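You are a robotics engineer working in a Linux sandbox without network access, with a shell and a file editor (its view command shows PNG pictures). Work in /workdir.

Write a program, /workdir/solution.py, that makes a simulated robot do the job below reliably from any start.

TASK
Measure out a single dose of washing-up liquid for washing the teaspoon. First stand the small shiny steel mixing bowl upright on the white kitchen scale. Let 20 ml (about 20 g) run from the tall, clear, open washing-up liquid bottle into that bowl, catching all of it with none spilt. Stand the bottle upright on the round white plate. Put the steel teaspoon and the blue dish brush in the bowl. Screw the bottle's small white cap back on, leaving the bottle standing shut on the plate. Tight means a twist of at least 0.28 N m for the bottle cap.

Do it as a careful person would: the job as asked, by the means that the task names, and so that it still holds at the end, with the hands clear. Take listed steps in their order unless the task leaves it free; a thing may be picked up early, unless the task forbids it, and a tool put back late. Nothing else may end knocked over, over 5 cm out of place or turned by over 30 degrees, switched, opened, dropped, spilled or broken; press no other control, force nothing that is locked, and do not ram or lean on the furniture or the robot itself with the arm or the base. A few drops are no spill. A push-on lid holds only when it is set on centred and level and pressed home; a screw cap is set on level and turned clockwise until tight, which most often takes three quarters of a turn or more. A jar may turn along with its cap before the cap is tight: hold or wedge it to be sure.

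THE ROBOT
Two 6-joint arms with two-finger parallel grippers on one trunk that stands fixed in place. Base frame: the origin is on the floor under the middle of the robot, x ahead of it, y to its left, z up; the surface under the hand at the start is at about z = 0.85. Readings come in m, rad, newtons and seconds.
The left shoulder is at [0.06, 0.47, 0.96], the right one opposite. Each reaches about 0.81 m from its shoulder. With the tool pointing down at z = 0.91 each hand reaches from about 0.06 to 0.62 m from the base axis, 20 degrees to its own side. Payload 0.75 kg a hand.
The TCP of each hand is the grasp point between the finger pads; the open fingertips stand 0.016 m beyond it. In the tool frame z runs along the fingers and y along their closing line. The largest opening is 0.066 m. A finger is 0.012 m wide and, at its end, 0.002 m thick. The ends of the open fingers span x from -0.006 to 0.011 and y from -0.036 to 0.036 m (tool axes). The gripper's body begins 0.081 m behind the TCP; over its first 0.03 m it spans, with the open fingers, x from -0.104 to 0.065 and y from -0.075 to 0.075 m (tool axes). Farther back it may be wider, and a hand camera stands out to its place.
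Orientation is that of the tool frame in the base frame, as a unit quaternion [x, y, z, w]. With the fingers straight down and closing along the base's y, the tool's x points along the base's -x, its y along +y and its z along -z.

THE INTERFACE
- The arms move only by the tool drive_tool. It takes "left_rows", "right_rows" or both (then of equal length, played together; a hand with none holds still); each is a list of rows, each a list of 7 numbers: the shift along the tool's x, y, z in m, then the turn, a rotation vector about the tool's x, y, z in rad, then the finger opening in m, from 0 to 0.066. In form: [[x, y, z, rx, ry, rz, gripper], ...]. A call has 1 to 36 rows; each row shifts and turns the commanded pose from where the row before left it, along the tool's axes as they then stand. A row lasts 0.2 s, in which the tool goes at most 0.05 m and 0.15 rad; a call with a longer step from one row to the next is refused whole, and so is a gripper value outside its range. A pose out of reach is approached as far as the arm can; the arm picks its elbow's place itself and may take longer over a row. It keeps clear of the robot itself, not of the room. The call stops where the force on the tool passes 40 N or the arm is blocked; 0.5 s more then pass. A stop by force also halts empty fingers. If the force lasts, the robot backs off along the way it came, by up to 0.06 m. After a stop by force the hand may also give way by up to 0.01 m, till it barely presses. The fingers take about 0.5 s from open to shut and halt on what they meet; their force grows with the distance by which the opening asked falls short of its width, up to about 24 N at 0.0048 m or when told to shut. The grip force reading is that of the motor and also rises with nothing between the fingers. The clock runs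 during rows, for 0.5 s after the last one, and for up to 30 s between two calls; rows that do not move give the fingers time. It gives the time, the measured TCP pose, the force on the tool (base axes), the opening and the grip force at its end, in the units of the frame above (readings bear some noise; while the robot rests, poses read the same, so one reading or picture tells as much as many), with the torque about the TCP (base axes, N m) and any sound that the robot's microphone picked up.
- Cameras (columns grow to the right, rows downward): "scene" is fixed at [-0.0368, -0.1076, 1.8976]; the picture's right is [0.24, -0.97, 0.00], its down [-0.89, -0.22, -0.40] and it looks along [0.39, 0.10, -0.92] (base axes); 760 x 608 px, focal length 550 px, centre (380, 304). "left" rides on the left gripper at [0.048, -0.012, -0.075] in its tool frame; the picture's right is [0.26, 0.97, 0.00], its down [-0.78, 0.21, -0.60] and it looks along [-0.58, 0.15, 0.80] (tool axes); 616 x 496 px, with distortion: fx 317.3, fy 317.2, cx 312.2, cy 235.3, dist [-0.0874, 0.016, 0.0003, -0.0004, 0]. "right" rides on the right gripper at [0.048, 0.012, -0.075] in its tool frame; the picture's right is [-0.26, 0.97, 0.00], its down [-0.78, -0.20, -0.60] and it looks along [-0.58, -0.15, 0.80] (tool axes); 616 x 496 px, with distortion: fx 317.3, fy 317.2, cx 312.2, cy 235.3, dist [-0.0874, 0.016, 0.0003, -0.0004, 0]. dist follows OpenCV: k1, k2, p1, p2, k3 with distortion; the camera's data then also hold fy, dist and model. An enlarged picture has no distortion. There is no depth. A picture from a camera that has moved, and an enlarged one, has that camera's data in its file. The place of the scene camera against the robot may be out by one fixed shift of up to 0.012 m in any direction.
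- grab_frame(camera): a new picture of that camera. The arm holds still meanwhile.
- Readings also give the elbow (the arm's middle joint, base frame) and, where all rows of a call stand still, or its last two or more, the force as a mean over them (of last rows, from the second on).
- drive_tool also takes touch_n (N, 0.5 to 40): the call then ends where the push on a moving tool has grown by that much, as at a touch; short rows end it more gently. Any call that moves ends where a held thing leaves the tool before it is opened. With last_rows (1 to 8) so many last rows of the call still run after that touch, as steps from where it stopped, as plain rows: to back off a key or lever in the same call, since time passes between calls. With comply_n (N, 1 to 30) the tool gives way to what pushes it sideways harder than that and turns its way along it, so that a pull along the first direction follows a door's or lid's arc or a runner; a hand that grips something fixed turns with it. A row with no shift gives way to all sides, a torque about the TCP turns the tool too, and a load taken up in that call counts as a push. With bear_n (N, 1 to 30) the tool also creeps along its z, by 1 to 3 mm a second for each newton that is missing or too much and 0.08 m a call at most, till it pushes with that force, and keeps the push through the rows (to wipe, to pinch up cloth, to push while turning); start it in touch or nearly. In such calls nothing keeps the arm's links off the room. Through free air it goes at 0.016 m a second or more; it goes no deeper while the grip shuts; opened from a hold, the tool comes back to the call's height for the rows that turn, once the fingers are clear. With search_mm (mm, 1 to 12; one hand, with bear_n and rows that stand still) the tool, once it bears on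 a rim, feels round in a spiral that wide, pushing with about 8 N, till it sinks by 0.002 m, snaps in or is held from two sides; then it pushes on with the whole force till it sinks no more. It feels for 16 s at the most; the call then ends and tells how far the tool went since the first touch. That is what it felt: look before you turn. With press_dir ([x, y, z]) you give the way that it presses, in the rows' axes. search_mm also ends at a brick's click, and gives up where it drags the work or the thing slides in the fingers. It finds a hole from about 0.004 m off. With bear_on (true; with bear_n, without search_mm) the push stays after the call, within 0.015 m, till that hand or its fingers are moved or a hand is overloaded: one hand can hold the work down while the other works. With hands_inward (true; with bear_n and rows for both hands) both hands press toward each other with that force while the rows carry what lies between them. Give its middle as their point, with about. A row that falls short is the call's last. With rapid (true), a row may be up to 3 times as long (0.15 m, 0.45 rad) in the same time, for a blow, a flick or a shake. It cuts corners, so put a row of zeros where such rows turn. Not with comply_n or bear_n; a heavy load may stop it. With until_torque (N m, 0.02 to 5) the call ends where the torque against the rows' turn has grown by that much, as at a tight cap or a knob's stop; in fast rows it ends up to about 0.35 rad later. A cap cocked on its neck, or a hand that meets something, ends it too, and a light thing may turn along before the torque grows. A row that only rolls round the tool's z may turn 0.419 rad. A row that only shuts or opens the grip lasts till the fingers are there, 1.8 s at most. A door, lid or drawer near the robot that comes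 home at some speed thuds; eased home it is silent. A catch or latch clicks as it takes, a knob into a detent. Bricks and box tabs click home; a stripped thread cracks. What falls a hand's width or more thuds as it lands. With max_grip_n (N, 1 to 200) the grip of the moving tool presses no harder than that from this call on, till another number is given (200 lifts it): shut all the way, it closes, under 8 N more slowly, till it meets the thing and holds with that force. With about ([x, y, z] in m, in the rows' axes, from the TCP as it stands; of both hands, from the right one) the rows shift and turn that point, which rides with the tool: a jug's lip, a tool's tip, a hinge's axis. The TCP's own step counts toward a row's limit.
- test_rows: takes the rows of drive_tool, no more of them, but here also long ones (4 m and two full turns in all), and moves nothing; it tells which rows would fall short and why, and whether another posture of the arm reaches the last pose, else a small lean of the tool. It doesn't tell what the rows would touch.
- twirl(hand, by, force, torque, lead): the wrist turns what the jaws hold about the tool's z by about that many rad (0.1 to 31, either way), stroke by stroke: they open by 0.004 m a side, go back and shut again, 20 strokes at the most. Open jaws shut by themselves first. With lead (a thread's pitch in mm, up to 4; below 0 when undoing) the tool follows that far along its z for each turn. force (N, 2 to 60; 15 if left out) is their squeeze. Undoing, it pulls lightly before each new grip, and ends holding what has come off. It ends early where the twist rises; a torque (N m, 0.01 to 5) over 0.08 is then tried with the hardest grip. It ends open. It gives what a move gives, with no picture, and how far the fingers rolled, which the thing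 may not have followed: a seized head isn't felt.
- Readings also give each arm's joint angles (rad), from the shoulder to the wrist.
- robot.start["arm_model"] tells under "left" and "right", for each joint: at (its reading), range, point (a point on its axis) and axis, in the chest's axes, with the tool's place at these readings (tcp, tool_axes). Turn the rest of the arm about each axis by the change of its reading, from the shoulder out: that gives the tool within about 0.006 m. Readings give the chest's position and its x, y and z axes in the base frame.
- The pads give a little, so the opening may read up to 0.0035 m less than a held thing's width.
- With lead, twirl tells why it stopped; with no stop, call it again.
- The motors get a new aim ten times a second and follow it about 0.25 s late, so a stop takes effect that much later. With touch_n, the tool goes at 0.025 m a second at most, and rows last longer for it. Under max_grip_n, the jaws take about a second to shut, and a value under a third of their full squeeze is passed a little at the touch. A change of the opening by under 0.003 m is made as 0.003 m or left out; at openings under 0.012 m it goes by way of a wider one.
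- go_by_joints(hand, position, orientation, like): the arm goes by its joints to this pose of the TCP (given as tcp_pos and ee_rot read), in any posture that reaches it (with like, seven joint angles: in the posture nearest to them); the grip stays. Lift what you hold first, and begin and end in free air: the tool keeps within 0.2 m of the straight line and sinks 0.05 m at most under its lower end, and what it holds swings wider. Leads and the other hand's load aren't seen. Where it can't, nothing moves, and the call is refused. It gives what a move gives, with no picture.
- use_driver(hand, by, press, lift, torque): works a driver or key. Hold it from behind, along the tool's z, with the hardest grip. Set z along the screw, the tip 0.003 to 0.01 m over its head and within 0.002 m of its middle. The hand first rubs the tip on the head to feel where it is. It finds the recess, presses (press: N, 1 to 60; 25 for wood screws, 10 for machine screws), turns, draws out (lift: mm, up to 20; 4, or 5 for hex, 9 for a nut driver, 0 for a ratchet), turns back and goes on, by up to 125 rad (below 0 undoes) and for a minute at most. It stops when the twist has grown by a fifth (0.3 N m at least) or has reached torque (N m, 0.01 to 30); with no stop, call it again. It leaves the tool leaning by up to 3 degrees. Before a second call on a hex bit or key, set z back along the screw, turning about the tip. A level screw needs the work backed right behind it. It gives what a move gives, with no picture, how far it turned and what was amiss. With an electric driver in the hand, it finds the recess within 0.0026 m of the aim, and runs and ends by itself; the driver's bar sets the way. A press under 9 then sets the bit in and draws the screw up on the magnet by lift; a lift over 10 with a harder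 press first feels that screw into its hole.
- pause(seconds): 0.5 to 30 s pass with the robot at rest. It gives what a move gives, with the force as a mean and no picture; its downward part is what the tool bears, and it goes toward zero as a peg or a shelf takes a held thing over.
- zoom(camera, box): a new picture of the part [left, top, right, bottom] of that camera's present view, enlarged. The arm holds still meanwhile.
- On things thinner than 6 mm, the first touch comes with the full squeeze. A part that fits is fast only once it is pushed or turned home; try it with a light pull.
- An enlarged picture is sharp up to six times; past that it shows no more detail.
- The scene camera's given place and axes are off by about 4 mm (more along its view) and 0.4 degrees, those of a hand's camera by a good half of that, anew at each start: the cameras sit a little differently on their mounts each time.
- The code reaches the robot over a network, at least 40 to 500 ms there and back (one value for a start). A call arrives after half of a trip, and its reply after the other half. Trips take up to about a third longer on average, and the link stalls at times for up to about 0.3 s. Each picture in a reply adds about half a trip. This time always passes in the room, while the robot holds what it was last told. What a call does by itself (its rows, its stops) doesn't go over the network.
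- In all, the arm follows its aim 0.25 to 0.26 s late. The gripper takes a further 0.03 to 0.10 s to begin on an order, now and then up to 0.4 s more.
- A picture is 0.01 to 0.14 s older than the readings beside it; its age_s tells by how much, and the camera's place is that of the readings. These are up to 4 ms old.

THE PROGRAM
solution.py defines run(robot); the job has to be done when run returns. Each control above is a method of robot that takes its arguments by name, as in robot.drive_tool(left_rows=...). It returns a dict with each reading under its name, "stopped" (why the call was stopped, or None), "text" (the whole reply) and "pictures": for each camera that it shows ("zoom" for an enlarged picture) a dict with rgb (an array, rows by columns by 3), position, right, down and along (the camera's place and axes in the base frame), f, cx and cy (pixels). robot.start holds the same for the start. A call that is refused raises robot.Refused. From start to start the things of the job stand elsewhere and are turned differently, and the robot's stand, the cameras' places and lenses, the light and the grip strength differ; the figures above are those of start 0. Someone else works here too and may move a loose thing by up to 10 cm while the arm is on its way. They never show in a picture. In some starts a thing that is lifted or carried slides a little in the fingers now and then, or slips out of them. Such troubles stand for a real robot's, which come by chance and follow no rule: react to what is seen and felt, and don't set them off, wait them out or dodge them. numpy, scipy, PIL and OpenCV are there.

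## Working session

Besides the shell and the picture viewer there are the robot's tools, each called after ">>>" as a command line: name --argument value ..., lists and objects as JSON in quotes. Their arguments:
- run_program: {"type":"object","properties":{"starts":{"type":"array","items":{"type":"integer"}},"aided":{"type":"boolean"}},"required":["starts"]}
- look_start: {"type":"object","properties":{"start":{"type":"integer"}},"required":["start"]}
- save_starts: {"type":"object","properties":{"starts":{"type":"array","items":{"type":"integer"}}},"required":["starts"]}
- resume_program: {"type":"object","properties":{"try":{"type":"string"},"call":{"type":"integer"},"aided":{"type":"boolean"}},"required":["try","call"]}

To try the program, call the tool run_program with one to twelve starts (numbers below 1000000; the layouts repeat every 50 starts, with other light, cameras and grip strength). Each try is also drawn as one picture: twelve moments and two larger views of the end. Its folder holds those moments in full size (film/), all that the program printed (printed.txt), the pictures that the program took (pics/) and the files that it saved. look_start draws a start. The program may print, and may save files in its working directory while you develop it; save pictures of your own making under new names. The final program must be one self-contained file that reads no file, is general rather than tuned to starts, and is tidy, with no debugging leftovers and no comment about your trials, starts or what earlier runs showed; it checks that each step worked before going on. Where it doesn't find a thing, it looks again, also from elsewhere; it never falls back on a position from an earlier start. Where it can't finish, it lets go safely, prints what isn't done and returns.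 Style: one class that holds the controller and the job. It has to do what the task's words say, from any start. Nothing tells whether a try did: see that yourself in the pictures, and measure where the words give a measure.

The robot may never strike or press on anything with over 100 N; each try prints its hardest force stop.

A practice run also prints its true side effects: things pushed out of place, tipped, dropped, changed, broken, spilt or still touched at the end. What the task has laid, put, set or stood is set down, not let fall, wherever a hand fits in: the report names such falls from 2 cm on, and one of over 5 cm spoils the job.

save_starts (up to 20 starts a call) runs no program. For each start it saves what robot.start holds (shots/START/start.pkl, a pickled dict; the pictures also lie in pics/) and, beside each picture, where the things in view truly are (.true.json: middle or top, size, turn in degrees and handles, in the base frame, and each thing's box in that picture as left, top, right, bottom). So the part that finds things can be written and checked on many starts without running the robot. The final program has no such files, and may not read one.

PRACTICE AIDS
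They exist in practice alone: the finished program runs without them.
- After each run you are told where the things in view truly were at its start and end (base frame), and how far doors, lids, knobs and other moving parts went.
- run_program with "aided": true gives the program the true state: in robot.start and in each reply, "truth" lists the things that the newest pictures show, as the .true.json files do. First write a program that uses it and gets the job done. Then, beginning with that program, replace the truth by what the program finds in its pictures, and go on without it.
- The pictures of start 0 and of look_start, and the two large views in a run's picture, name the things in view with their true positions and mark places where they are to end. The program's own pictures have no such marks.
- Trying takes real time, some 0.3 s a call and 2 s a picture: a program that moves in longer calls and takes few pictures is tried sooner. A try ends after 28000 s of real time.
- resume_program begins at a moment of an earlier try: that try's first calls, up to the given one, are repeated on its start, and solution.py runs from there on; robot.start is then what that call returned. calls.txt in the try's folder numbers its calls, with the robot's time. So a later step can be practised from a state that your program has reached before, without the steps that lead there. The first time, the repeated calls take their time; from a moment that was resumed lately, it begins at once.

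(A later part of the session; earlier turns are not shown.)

```bash
cd /workdir && ls src dev && wc -l src/*.py && cat src/a_head.py
```

```text
dev:
base.py
cal.py
cases.py
e1.py
e2.py
e3.py
e4.py
e5.py
e6.py
hooks.py
mock.py
off.py
reg.py
vis.py
why.py
x1.py
x2.py
x3.py
x4.py
x5.py
x6.py
x7.py

src:
a_head.py
b_motion.py
c_camera.py
d_edges.py
d_finding.py
e_handling.py
f_job.py
  130 src/a_head.py
  368 src/b_motion.py
  257 src/c_camera.py
  111 src/d_edges.py
   65 src/d_finding.py
   58 src/e_handling.py
  396 src/f_job.py
 1385 total
"""Dose 20 g of washing-up liquid into the bowl on the scale, add spoon and brush, and cap the bottle on the plate."""
import itertools

import cv2
import numpy as np
from scipy.optimize import least_squares
from scipy.sparse.csgraph import dijkstra
from scipy.spatial.transform import Rotation

UP = np.array([0.0, 0.0, 1.0])
DEG = np.pi / 180
import os; ALPHA = float(os.environ.get('ALPHA', 0.6))
HANDS = ("left", "right")

# The arms: shoulders, link lengths, joint directions and joint ranges.
SHOULDER = {"left": np.array([0.06, 0.47, 0.96]), "right": np.array([0.06, -0.47, 0.96])}
SIDE = {"left": 1, "right": -1}
SIGN = {"left": np.array([-1.0, 1, 1, -1, 1, -1]), "right": np.ones(6)}
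UPPER_ARM, UPPER_BEND, FOREARM, HAND = np.hypot(0.3, 0.06), np.arctan2(0.06, 0.3), 0.3, 0.2
LOWEST = np.array([-3.054, -1.815, 0.035, -3.054, -1.832, -3.054])
HIGHEST = np.array([3.054, 1.221, 3.106, 3.054, 2.199, 3.054])
OPEN = 0.066
HOUSING = [[0, -0.055, -0.092, 0.024], [0, 0.055, -0.092, 0.024], [0, 0, -0.11, 0.04], [0, 0, -0.16, 0.04],
           [0.045, 0, -0.095, 0.03], [-0.07, 0, -0.105, 0.036]]

# Heights and sizes of the things, in m.
COUNTER, HEADROOM = 0.85, 1.55
PAN_HEIGHT, DISPLAY = 0.018, np.array([-0.104, 0.0, 0.018])
PLATE_RADIUS, PLATE_HEIGHT, PLATE_FLOOR = 0.0995, 0.02, 0.006
BOWL_RADIUS, BOWL_HEIGHT = 0.103, 0.10
BOWL_INSIDE = np.array([[0.0, 0.044, 0.066, 0.082, 0.092, 0.098, 0.105], [0.002, 0.003, 0.016, 0.036, 0.06, 0.1, 0.1]])
BOTTLE_HEIGHT = 0.293
CAP_RADIUS, CAP_HEIGHT, CAP_DEPTH = 0.0165, 0.044, 0.017
DOSE, TIGHT = 20, 0.28

# Balls (x, y, z, radius) that fill each thing, in its own frame: on what it stands, x along its length.
BALLS = {
    "scale": [[x, y, -0.042, 0.06] for x in (-0.07, 0.034) for y in (-0.028, 0.028)],
    "plate": [[0, 0, -0.08, 0.1]],
    "bowl": [[across * np.cos(a), across * np.sin(a), z, radius] for across, z, radius, count in
             ((0.1, 0.096, 0.004, 36), (0.088, 0.05, 0.008, 18), (0.062, 0.016, 0.008, 12))
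             for a in np.arange(count) * 2 * np.pi / count],
    "bottle": [[x, 0, z, 0.023] for x in (-0.02, 0.02) for z in np.arange(0.023, 0.23, 0.033)]
              + [[0, 0, 0.245, 0.025], [0, 0, 0.278, 0.015]],
    "cap": [[0, 0, 0.017, 0.017], [0, 0, 0.033, 0.011]],
    "spoon": [[-0.067, 0, 0.004, 0.004], [-0.035, 0, 0.008, 0.004], [0, 0, 0.011, 0.003], [0.047, -0.006, 0.008, 0.008],
              [0.047, 0.006, 0.008, 0.008], [0.066, 0, 0.008, 0.004]],
    "brush": [[x, 0, 0.021 + 0.11 * x, 0.01] for x in np.arange(-0.115, 0.08, 0.0125)]
              + [[0.1 + x, y, z, 0.008] for x, y in ((0.017, 0), (0, 0.017), (0, -0.017), (-0.017, 0)) for z in (0.008, 0.031)],
}

# For each thing: the height of its middle, how far around it a picture has to reach, how far its edges move as it turns.
FRAMES = {"scale": (0.018, 0.17, 0.09), "plate": (0.02, 0.135, 0), "bowl": (0.1, 0.14, 0), "bottle": (0.16, 0.14, 0.018),
          "cap": (0.02, 0.05, 0), "spoon": (0.008, 0.1, 0.055), "brush": (0.02, 0.16, 0.1)}
PERIODS = {"scale": 2 * np.pi, "plate": 1e-9, "bowl": 1e-9, "bottle": np.pi, "cap": 1e-9, "spoon": 2 * np.pi, "brush": 2 * np.pi}

# What the cameras look for. BODIES are stacks of ovals (height, half length, half width), of which the silhouette shows.
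# RINGS (x, y, z, radius) and OUTLINES (x, half width, z) are sharp edges.
BODIES = {
    "bottle": [[0, 0.001, 0.001], [0, 0.0404, 0.0205], [0.008, 0.0422, 0.0216], [0.06, 0.0428, 0.0225], [0.12, 0.0415, 0.022],
               [0.16, 0.0403, 0.0213], [0.195, 0.0385, 0.0202], [0.23, 0.034, 0.0185], [0.255, 0.0259, 0.017],
               [0.2756, 0.0142, 0.0142], [0.292, 0.0132, 0.0132]],
    "cap": [[0, 0.001, 0.001], [0, 0.0165, 0.0165], [0.023, 0.016, 0.016]],
}
RINGS = {"scale": [[-0.104, -0.055, 0.02, 0.009]], "plate": [[0, 0, 0.019, 0.0992]],
         "bowl": [[0, 0, 0.099, 0.103], [0, 0, 0.099, 0.098]], "bottle": [[0, 0, 0.292, 0.0118]],
         "cap": [[0, 0, 0.0227, 0.0163], [0, 0, 0.0414, 0.0105]], "brush": [[0.104, 0, 0.032, 0.0205]]}
OUTLINES = {
    "scale": [[[-0.128, 0, 0.017], [-0.128, 0.065, 0.017], [-0.122, 0.079, 0.017], [-0.108, 0.085, 0.017], [0.072, 0.085, 0.017],
               [0.086, 0.079, 0.017], [0.092, 0.065, 0.017], [0.092, 0, 0.017]],
              [[-0.116, 0, 0.018], [-0.116, 0.03, 0.018], [-0.092, 0.03, 0.018], [-0.092, 0, 0.018]]],
    "spoon": [[[-0.0705, 0, 0.002], [-0.0685, 0.0034, 0.002], [-0.065, 0.0041, 0.0023], [-0.03, 0.0032, 0.0065], [0, 0.002, 0.011],
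               [0.015, 0.002, 0.013], [0.022, 0.0027, 0.011], [0.026, 0.0065, 0.01], [0.032, 0.0117, 0.0095], [0.04, 0.0142, 0.009],
               [0.047, 0.0144, 0.009], [0.056, 0.0126, 0.009], [0.064, 0.0084, 0.01], [0.068, 0.004, 0.01], [0.069, 0, 0.01]]],
    "brush": [[[-0.123, 0, 0.007], [-0.121, 0.0057, 0.007], [-0.114, 0.0105, 0.006], [-0.06, 0.0122, 0.009], [-0.03, 0.0112, 0.0145],
               [0, 0.009, 0.02], [0.035, 0.0074, 0.028], [0.07, 0.0087, 0.032], [0.086, 0.01, 0.032]]],
}

# The back and the right end of the counter are taken up: posts (x, y, radius, height), seen from the scale.
TAKEN = ([(0.265, y, 0.1, 0.095) for y in np.arange(-0.6, 0.7, 0.1)] + [(0.45, y, 0.13, 0.35) for y in np.arange(-0.9, 0.8, 0.15)]
         + [(0.06, -0.7, 0.07, 0.1), (0.06, -0.82, 0.07, 0.1), (0.26, -0.75, 0.12, 0.28), (0.3, 0.52, 0.15, 0.18)])
FRONT_EDGE, FREE_DEPTH = -0.268, 0.06

# The digits 0 to 9 of the scale's display: how much ink lies in each of 8 by 5 cells.
DIGITS = np.array([list(map(int, digit)) for digit in (
    "1797167276940589404994049850586828517961", "1692087920329200292002920019201394388877",
    "2798277287310670039302950295007833498877", "1798277286210660178101585110498727828972",
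    "0059001990055911819154191967984449300191", "5889476210752208999443068000498627738971",
    "0698258264841109799397068850495827717971", "7789944367001930057001930049100670007600",
    "2798277176850663878158376940498606838982", "1797177286940588506949879011485628528971")]) / 9

# The map of the counter: one cell a millimetre, rows toward the robot, columns to its right.
MAP_CORNER, MAP_SHAPE, CELL = np.array([0.80, 0.70]), (560, 1400), 0.001

# How far the cameras and the joints' zeros may be out: scene camera (turn, shift), then for
# each hand its six joints and its camera's mount (turn, shift).
SPREAD = np.r_[[0.007] * 3, [0.008] * 3,
               np.tile([0.007, 0.007, 0.008, 0.035, 0.035, 0.035] + [0.003] * 3 + [0.002] * 3, 2)]

# The outlines of the open fingertips in the left hand's picture (the right one's is its mirror
# image) when the camera sits as given, and their middles in the tool frame.
TIP_OUTLINES = np.array([[[122.1, 147.1], [211.3, 139.0], [209.0, 170.1], [167.6, 248.7]],
                         [[420.0, 301.9], [403.5, 215.8], [416.4, 190.4], [484.1, 228.1]]])
TIP_MIDDLES = np.array([[0.005, -0.036, 0.003], [0.005, 0.036, 0.003]])


class Job:
    """The controller of the two arms and the job that they do."""

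    def __init__(self, robot):
        self.robot = robot
        self.reading = dict(robot.start)
        self.cameras = {name: self.view(name, picture) for name, picture in robot.start["pictures"].items()}
        self.errors = np.zeros(len(SPREAD))
        self.sightings = []
        self.tips = {}
        self.marks = None
        self.shapes = {}
        self.command = {hand: self.read_joints(hand) for hand in HANDS}
        self.in_step = {hand: True for hand in HANDS}
        self.trim = {hand: np.zeros((2, 6)) for hand in HANDS}
        self.grip = {hand: OPEN for hand in HANDS}
        self.load = {hand: np.zeros((0, 4)) for hand in HANDS}
        self.obstacles = {"shoulders": [(x, y, 0.08, z + 0.03) for x, y, z in SHOULDER.values()]}
        self.found = {}
        self.held = {}
        self.empty_weight = None
        self.plate_home = None
        self.cap_on = self.cap_tight = False
```

```bash
cd /workdir && cat src/b_motion.py
```

```text
    # ------------------------------------------------------------------ geometry

    @staticmethod
    def turn(vector):
        return Rotation.from_rotvec(vector).as_matrix()

    @staticmethod
    def turn_vector(matrix):
        return Rotation.from_matrix(matrix).as_rotvec()

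    @staticmethod
    def about_y(angle):
        c, s = np.cos(angle), np.sin(angle)
        return np.array([[c, 0, s], [0, 1, 0], [-s, 0, c]])

    @staticmethod
    def about_z(angle):
        c, s = np.cos(angle), np.sin(angle)
        return np.array([[c, -s, 0], [s, c, 0], [0, 0, 1]])

    @staticmethod
    def heading(angle):
        return np.array([np.cos(angle), np.sin(angle), 0.0])

    @staticmethod
    def bearing(vector):
        return np.arctan2(vector[1], vector[0])

    @staticmethod
    def wrap(angle, period=2 * np.pi):
        return (angle + period / 2) % period - period / 2

    @staticmethod
    def at_height(point, z):
        return np.array([point[0], point[1], z])

    @staticmethod
    def apart(a, b):
        return float(np.hypot(a[0] - b[0], a[1] - b[1]))

    def tool(self, azimuth, pitch, roll=0.0):
        """Tool axes with the fingers along the azimuth, pitched down; without roll the camera is underneath."""
        return self.about_z(azimuth) @ self.about_y(np.pi / 2 + pitch) @ self.about_z(roll)

    # ------------------------------------------------------------------ the arm's model

    def links(self, hand, q):
        """Elbow, wrist, TCP and tool axes at the joint angles q."""
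        q = q * SIGN[hand]
        swing = self.about_z(q[0])
        elbow = SHOULDER[hand] + UPPER_ARM * swing @ self.about_y(q[1] + UPPER_BEND)[:, 2]
        axes = swing @ self.about_y(q[1] + q[2])
        wrist = elbow + FOREARM * axes[:, 2]
        axes = axes @ self.about_z(q[3]) @ self.about_y(q[4]) @ self.about_z(q[5])
        return elbow, wrist, wrist + HAND * axes[:, 2], axes

    def forward(self, hand, q):
        return self.links(hand, q)[2:]

    def postures(self, hand, point, axes, margin=0.03):
        """The joint angles, at most two sets, that bring the tool to a pose."""
        wrist = point - HAND * axes[:, 2] - SHOULDER[hand]
        far = np.linalg.norm(wrist)
        if not 0.1 < far < UPPER_ARM + FOREARM - 0.0005:
            return []
        swing, slant = self.bearing(wrist), np.arccos(wrist[2] / far)
        upper = slant - np.arccos((UPPER_ARM ** 2 + far ** 2 - FOREARM ** 2) / (2 * UPPER_ARM * far)) - UPPER_BEND
        fore = slant + np.arccos((FOREARM ** 2 + far ** 2 - UPPER_ARM ** 2) / (2 * FOREARM * far))
        rest = (self.about_z(swing) @ self.about_y(fore)).T @ axes
        first, bend = np.arctan2(rest[1, 2], rest[0, 2]), np.arccos(np.clip(rest[2, 2], -1, 1))
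        last = np.arctan2(rest[2, 1], -rest[2, 0])
        wrists = ((first, bend, last), (self.wrap(first + np.pi), -bend, self.wrap(last + np.pi)))
        both = [np.array([swing, upper, fore - upper, *angles]) * SIGN[hand] for angles in wrists]
        return [q for q in both if self.slack(hand, q) > margin]

    def slack(self, hand, q):
        """How far the nearest joint is from the end of its range."""
        read = q - self.zeros(hand)
        return min((read - LOWEST).min(), (HIGHEST - read).min())

    def zeros(self, hand, errors=None):
        """What has to be added to the joint readings to give the true angles."""
        first = 6 + 12 * HANDS.index(hand)
        return (self.errors if errors is None else errors)[first:first + 6]

    def read_joints(self, hand):
        return np.array(self.reading[hand + "_joint angles"], float)[[0, 1, 3, 4, 5, 6]]

    def joints(self, hand):
        return self.read_joints(hand) + self.zeros(hand)

    def pose(self, hand):
        """Where the tool truly is."""
        point, axes = self.forward(hand, self.joints(hand))
        return point + self.reading[hand + "_tcp_pos"] - self.forward(hand, self.read_joints(hand))[0], axes

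    def gap(self, hand):
        return self.reading[hand + "_finger_gap"]

    def play(self, hand, q):
        """How far each joint stays off its command when it was last moved upward (row 0) or downward (row 1)."""
        elbow, wrist, point, _ = self.links(hand, q)
        outward = self.heading(q[0] * SIGN[hand][0])
        torque = outward @ (8.1 * elbow + 9.2 * wrist + 3.1 * point - 20.4 * SHOULDER[hand])
        usual = [[-2, 1.6 * torque - 6.5, -3, -3.6, -5, -4], [3, 4.2 * torque + 15, 14, 3.9, 5, 4]]
        return np.array(usual) / 1000 + self.trim[hand]

    # ------------------------------------------------------------------ paths

    def trace(self, hand, poses, q=None, step=0.02, turn=0.1):
        """Joint angles, one set a row, along straight lines through the poses; None if the arm can't follow."""
        q = self.joints(hand) if q is None else q
        start, path = self.forward(hand, q), []
        for point, axes in poses:
            twist = self.turn_vector(start[1].T @ axes)
            count = int(max(np.linalg.norm(point - start[0]) / step, np.linalg.norm(twist) / turn)) + 1
            for share in np.arange(1, count + 1) / count:
                choices = self.postures(hand, start[0] + share * (point - start[0]), start[1] @ self.turn(share * twist), 0.01)
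                if not choices:
                    return None
                nearest = min(choices, key=lambda choice: np.abs(choice - q).max())
                if np.abs(nearest - q).max() > 0.9:
                    return None
                path += self.sweep(q, nearest, 0.2)
                q = nearest
            start = point, axes
        return path

    @staticmethod
    def sweep(start, end, step=0.1):
        """Joint angles, one set a row, along a straight line in joint space."""
        count = int(np.abs((end - start) / step).max()) + 1
        return [start + (end - start) * (k + 1) / count for k in range(count)]

    def gripper(self, hand):
        """Balls (x, y, z, radius) in the tool frame that fill what is held, the fingertips and the rest of the hand."""
        half = max(self.grip[hand], 0.01) / 2
        fingers = [[0.002, side * (half + out), z, radius] for out, z, radius in
                   ((0.002, 0.01, 0.007), (0.008, -0.02, 0.012), (0.016, -0.05, 0.018)) for side in (-1, 1)]
        return np.vstack([self.load[hand], fingers, HOUSING])

    def body(self, hand, q):
        """Balls that fill the gripper and the forearm at the joint angles q."""
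        elbow, wrist, point, axes = self.links(hand, q)
        balls = self.gripper(hand)
        balls[:, :3] = point + balls[:, :3] @ axes.T
        return np.vstack([balls, np.c_[np.linspace(wrist, elbow, 6), np.full(6, 0.04)]])

    def clearances(self, hand, path, touch=()):
        """At each posture of a path, the room between the arm and the counter, the things and the other arm.

        The fingertips and what they hold may touch the things named."""
        balls = np.array([self.body(hand, q) for q in path])
        x, y, z, radius = np.moveaxis(balls, -1, 0)
        rooms = {"counter": z - COUNTER, "ceiling": HEADROOM - z}
        for name, posts in self.obstacles.items():
            a, b, across, top = np.transpose(posts)[:, :, None, None]
            rooms[name] = np.sqrt((np.sqrt((x - a) ** 2 + (y - b) ** 2) - across).clip(0) ** 2 + (z - top).clip(0) ** 2).min(0)
        other = HANDS[1 - HANDS.index(hand)]
        for k, ball in enumerate(self.body(other, self.joints(other))):
            rooms[k] = np.linalg.norm(balls[..., :3] - ball[:3], axis=2) - ball[3] - 0.02
        for name in set(touch) & set(rooms):
            rooms[name][:, :2 + len(self.load[hand])] = np.inf
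        return (np.min(list(rooms.values()), axis=0) - radius).min(1)

    def clearance(self, hand, path, touch=()):
        return self.clearances(hand, path, touch).min()

    def spills(self, hand, path):
        """Whether a path tips the open bottle too far."""
        name, _, turn = self.held.get(hand, (None,) * 3)
        return name == "bottle" and any(self.forward(hand, q)[1][2] @ turn[:, 2] < 0.85 for q in path)

    def choose(self, hand, options, touch=(), suits=None, from_here=False):
        """The best of the options (cost, poses) that the arm can follow: the posture to begin in, and the poses."""
        here, best = self.joints(hand), (np.inf, None, None)
        for cost, poses in sorted(options, key=lambda option: option[0]):
            if cost >= best[0]:
                break
            for q in [here] if from_here else self.postures(hand, *poses[0]):
                path = self.trace(hand, poses, q, 0.03, 0.2) if suits is None or suits(q) else None
                if path is None:
                    continue
                room = self.clearance(hand, path, touch)
                slack, elbow = min(self.slack(hand, step) for step in path), min(step[2] for step in path)
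                total = (cost + 60 * max(0.018 - room, 0) + 4 * max(0.15 - slack, 0) + 2 * max(0.65 - elbow, 0)
                         + (0.15 if hand in self.held else 0.03) * np.abs(q - here).max())
                if room > 0.002 and elbow > 0.4 and total < best[0]:
                    best = total, q, poses
        if best[1] is None:
            raise RuntimeError(f"the {hand} arm has no way to do it")
        return best[1:]

    def waypoints(self, hand, start, goal, count):
        """Postures that a way between two postures might go through: withdrawn, raised and scattered ones."""
        nodes, chance = [], np.random.default_rng(count)
        for q in (start, goal):
            point, axes = self.forward(hand, q)
            inward = -self.heading(self.bearing(point - SHOULDER[hand]))
            for shift in (0.05 * UP, 0.1 * UP + 0.05 * inward, -0.05 * axes[:, 2], 0.03 * UP - 0.1 * axes[:, 2],
                          0.06 * UP + 0.14 * inward):
                nodes += (self.trace(hand, [(point + shift, axes)], q, 0.05) or [])[-1:]
        for share in chance.uniform(-0.2, 1.2, count).clip(0, 1):
            bend = chance.uniform([-0.7, -0.8, -0.9, -0.3, -0.5, 0], [0.7, 0.15, 0.5, 0.3, 0.5, 0])
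            q = start + share * (goal - start) + chance.uniform(0.2, (count / 90) ** 0.4) * bend
            if self.held.get(hand, [None])[0] == "bottle":
                axes = self.tool(q[0] * SIGN[hand][0] + chance.normal(0, 0.7), 0)
                nodes += self.postures(hand, self.links(hand, q)[1] + HAND * axes[:, 2], axes)
            else:
                nodes.append(q)
        return nodes

    def route(self, hand, goal, count=90):
        """The shortest free path to a posture through a net of waypoints."""
        start = self.joints(hand)
        nodes = np.array([start, goal, *self.waypoints(hand, start, goal, count)])
        room = np.array([min(self.clearance(hand, [q]), 0.035) * (self.slack(hand, q) > 0) for q in nodes])
        room[2:][room[2:] < max(min(0.03, *room[:2]), 0.003)] = -np.inf
        pace = np.array([0.06, 0.06, 0.07, 0.13, 0.12, 0.14]) * (0.7 if len(self.load[hand]) else 1)
        changes = np.abs(nodes[:, None] - nodes)
        cost = 3 + np.linalg.norm(changes / pace, axis=2)
        cost[np.isinf(room)] = cost[:, np.isinf(room)] = 0
        wrist_straightens = np.outer(nodes[:, 4], nodes[:, 4]) < 0.1 * changes[..., 4] + 0.01
        cost[wrist_straightens & (changes[..., 3] > 1.2 * changes[..., 4] + 0.05)] = 0
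        free = {}
        for _ in range(5 * count):
            before = dijkstra(cost, indices=0, return_predecessors=True)[1]
            if before[1] < 0:
                break
            way = [1]
            while way[0]:
                way.insert(0, before[way[0]])
            for a, b in zip(way, way[1:]):
                if (a, b) not in free:
                    path = self.sweep(nodes[a], nodes[b], pace)
                    ends = np.minimum(room[a] + 0.003 * np.arange(len(path)), room[b] + 0.003 * np.arange(len(path))[::-1])
                    if self.spills(hand, path) or (self.clearances(hand, path) < np.minimum(ends - 0.004, 0.03)).any():
                        cost[a, b] = cost[b, a] = 0
                        break
                    free[a, b] = path
            else:
                return [q for edge in zip(way, way[1:]) for q in free[edge]]
        if count > 300:
            raise RuntimeError(f"the {hand} arm has no free way")
        return self.route(hand, goal, 2 * count)

    # ------------------------------------------------------------------ moving

    def ask(self, control, **arguments):
        reply = getattr(self.robot, control)(**arguments)
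        self.reading.update(reply)
        return reply

    def rows(self, hand, start, end):
        """The rows that take the commanded pose from one set of joint angles to another."""
        (point, axes), (to_point, to_axes) = self.forward(hand, start), self.forward(hand, end)
        shift, twist = axes.T @ (to_point - point), self.turn_vector(axes.T @ to_axes)
        if np.linalg.norm(shift) < 0.049 and np.linalg.norm(twist) < 0.148:
            return [[*map(float, shift), *map(float, twist), float(self.grip[hand])]]
        return self.rows(hand, start, (start + end) / 2) + self.rows(hand, (start + end) / 2, end)

    def drive(self, hand, path, free=True, caution=1.0, after=None):
        """Follow a path of true joint angles, commanding past each joint's play. In free air, learn that play."""
        if not self.in_step[hand]:
            self.fall_in_step(hand)
        last = self.read_joints(hand) if after is None else after - self.zeros(hand)
        begin, behind, rows = last, last - self.command[hand], []
        moved = np.zeros(6)
        for q in path:
            aim = q - self.zeros(hand)
            change, play = aim - last, self.play(hand, q)
            behind = behind + (np.where(change > 0, *play) - behind) * caution * (1 - np.exp(-np.abs(change) / 0.002))
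            moved = np.where(change * moved >= 0, moved + change, change)
            command = np.clip(aim - behind, LOWEST + 0.002, HIGHEST - 0.002)
            rows += self.rows(hand, self.command[hand], command)
            self.command[hand], last = command, aim
        for first in range(0, len(rows), 36):
            stopped = self.ask("drive_tool", **{hand + "_rows": rows[first:first + 36]})["stopped"]
            if stopped:
                self.in_step[hand] = False
                return stopped
        if free:
            now = self.read_joints(hand)
            miss = now - self.command[hand] - np.where(moved > 0, *self.play(hand, path[-1]))
            for joint in np.nonzero((np.abs(moved) > 0.003) & (np.abs(now - begin) > 0.002))[0]:
                self.trim[hand][int(moved[joint] < 0), joint] += 0.6 * np.clip(miss[joint], -0.02, 0.02)
        return None

    def fall_in_step(self, hand):
        """After a stop the commanded pose is unknown: command one outright that leaves the arm where it is."""
        read = self.read_joints(hand)
        command = np.clip(read - self.play(hand, read).mean(0), LOWEST + 0.01, HIGHEST - 0.01)
        point, axes = self.forward(hand, command)
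        self.ask("go_by_joints", hand=hand, position=point.tolist(), like=np.insert(command, 2, 0).tolist(),
                 orientation=Rotation.from_matrix(axes).as_quat().tolist())
        self.command[hand], self.in_step[hand] = command, True

    def settle(self, hand, point, axes, within=0.0015):
        """Take out what is left of the tool's error, sparing the sticky shoulder where the other joints can do it."""
        def error(pose):
            return np.r_[point - pose[0], 0.12 * self.turn_vector(axes @ pose[1].T)]

        for _ in range(8):
            off = error(self.pose(hand))
            if np.linalg.norm(off[:3]) < within and np.linalg.norm(off[3:]) < 1.3 * within:
                return
            q = self.joints(hand)
            here = error(self.forward(hand, q))
            slopes = np.array([here - error(self.forward(hand, q + 1e-4 * joint)) for joint in np.eye(6)]).T / 1e-4
            effort = np.array([0.02, 0.03, 0.03, 0.02, 0.02, 0.02])
            change = np.linalg.solve(slopes.T @ slopes + np.diag(effort ** 2), slopes.T @ off)
            if abs(change[1]) < 0.005:
                effort[1] = 10
                change = np.linalg.solve(slopes.T @ slopes + np.diag(effort ** 2), slopes.T @ off)
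            if self.drive(hand, [q + change], caution=0.85):
                return

    def line(self, hand, poses, step):
        path = self.trace(hand, poses, step=step)
        if path is None:
            raise RuntimeError(f"the {hand} arm can't follow its line")
        return path

    def move(self, hand, *poses, step=0.02, within=None, free=True):
        """Take the tool along straight lines through the poses."""
        self.follow(hand, self.line(hand, poses, step), free)
        if within:
            self.settle(hand, *poses[-1], within)

    def lower(self, hand, point, axes, above, below):
        """Let the tool down in steps, from above a point to below it, until something bears it."""
        self.move(hand, (point + above * UP, axes), step=0.012, within=0.003)
        path, heights = [self.joints(hand)] + self.line(hand, [(point - below * UP, axes)], 0.003), []
        for last, q in zip(path, path[1:]):
            stopped = self.drive(hand, [q], free=False, after=last)
            heights.append(self.pose(hand)[0][2])
            if stopped or (len(heights) > 2 and heights[-3] - heights[-1] < 0.0018):
                return

    def roll(self, hand, angle, pace, **options):
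        """Turn the tool about its fingers from wherever it is commanded to be. Tells what stopped it."""
        count = int(abs(angle) / pace) + 1
        self.in_step[hand] = False
        return self.ask("drive_tool", **{hand + "_rows": [[0, 0, 0, 0, 0, angle / count, self.grip[hand]]] * count}, **options)["stopped"]

    def travel(self, hand, goal, within=None):
        """Take the arm to a posture through free air."""
        self.follow(hand, self.route(hand, goal))
        if np.abs(self.joints(hand) - goal)[3:].max() > 0.3:
            self.in_step[hand] = False
            self.follow(hand, self.route(hand, goal))
        if within:
            self.settle(hand, *self.forward(hand, goal), within)

    def follow(self, hand, path, free=True):
        stopped = self.drive(hand, path, free)
        if stopped:
            raise RuntimeError(f"the {hand} arm was stopped: {stopped}")

    def fingers(self, hand, opening, **options):
        self.grip[hand] = float(np.clip(opening, 0, OPEN))
        self.ask("drive_tool", **{hand + "_rows": [[0, 0, 0, 0, 0, 0, self.grip[hand]]] * 2}, **options)

    def park(self, hand):
        """Hold the hand beside its shoulder, out of the scene camera's way."""
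        point = np.array([0.2, 0.63 * SIDE[hand], 1.16])
        self.travel(hand, self.postures(hand, point, self.tool(0.85 * SIDE[hand], 90 * DEG))[0])
```

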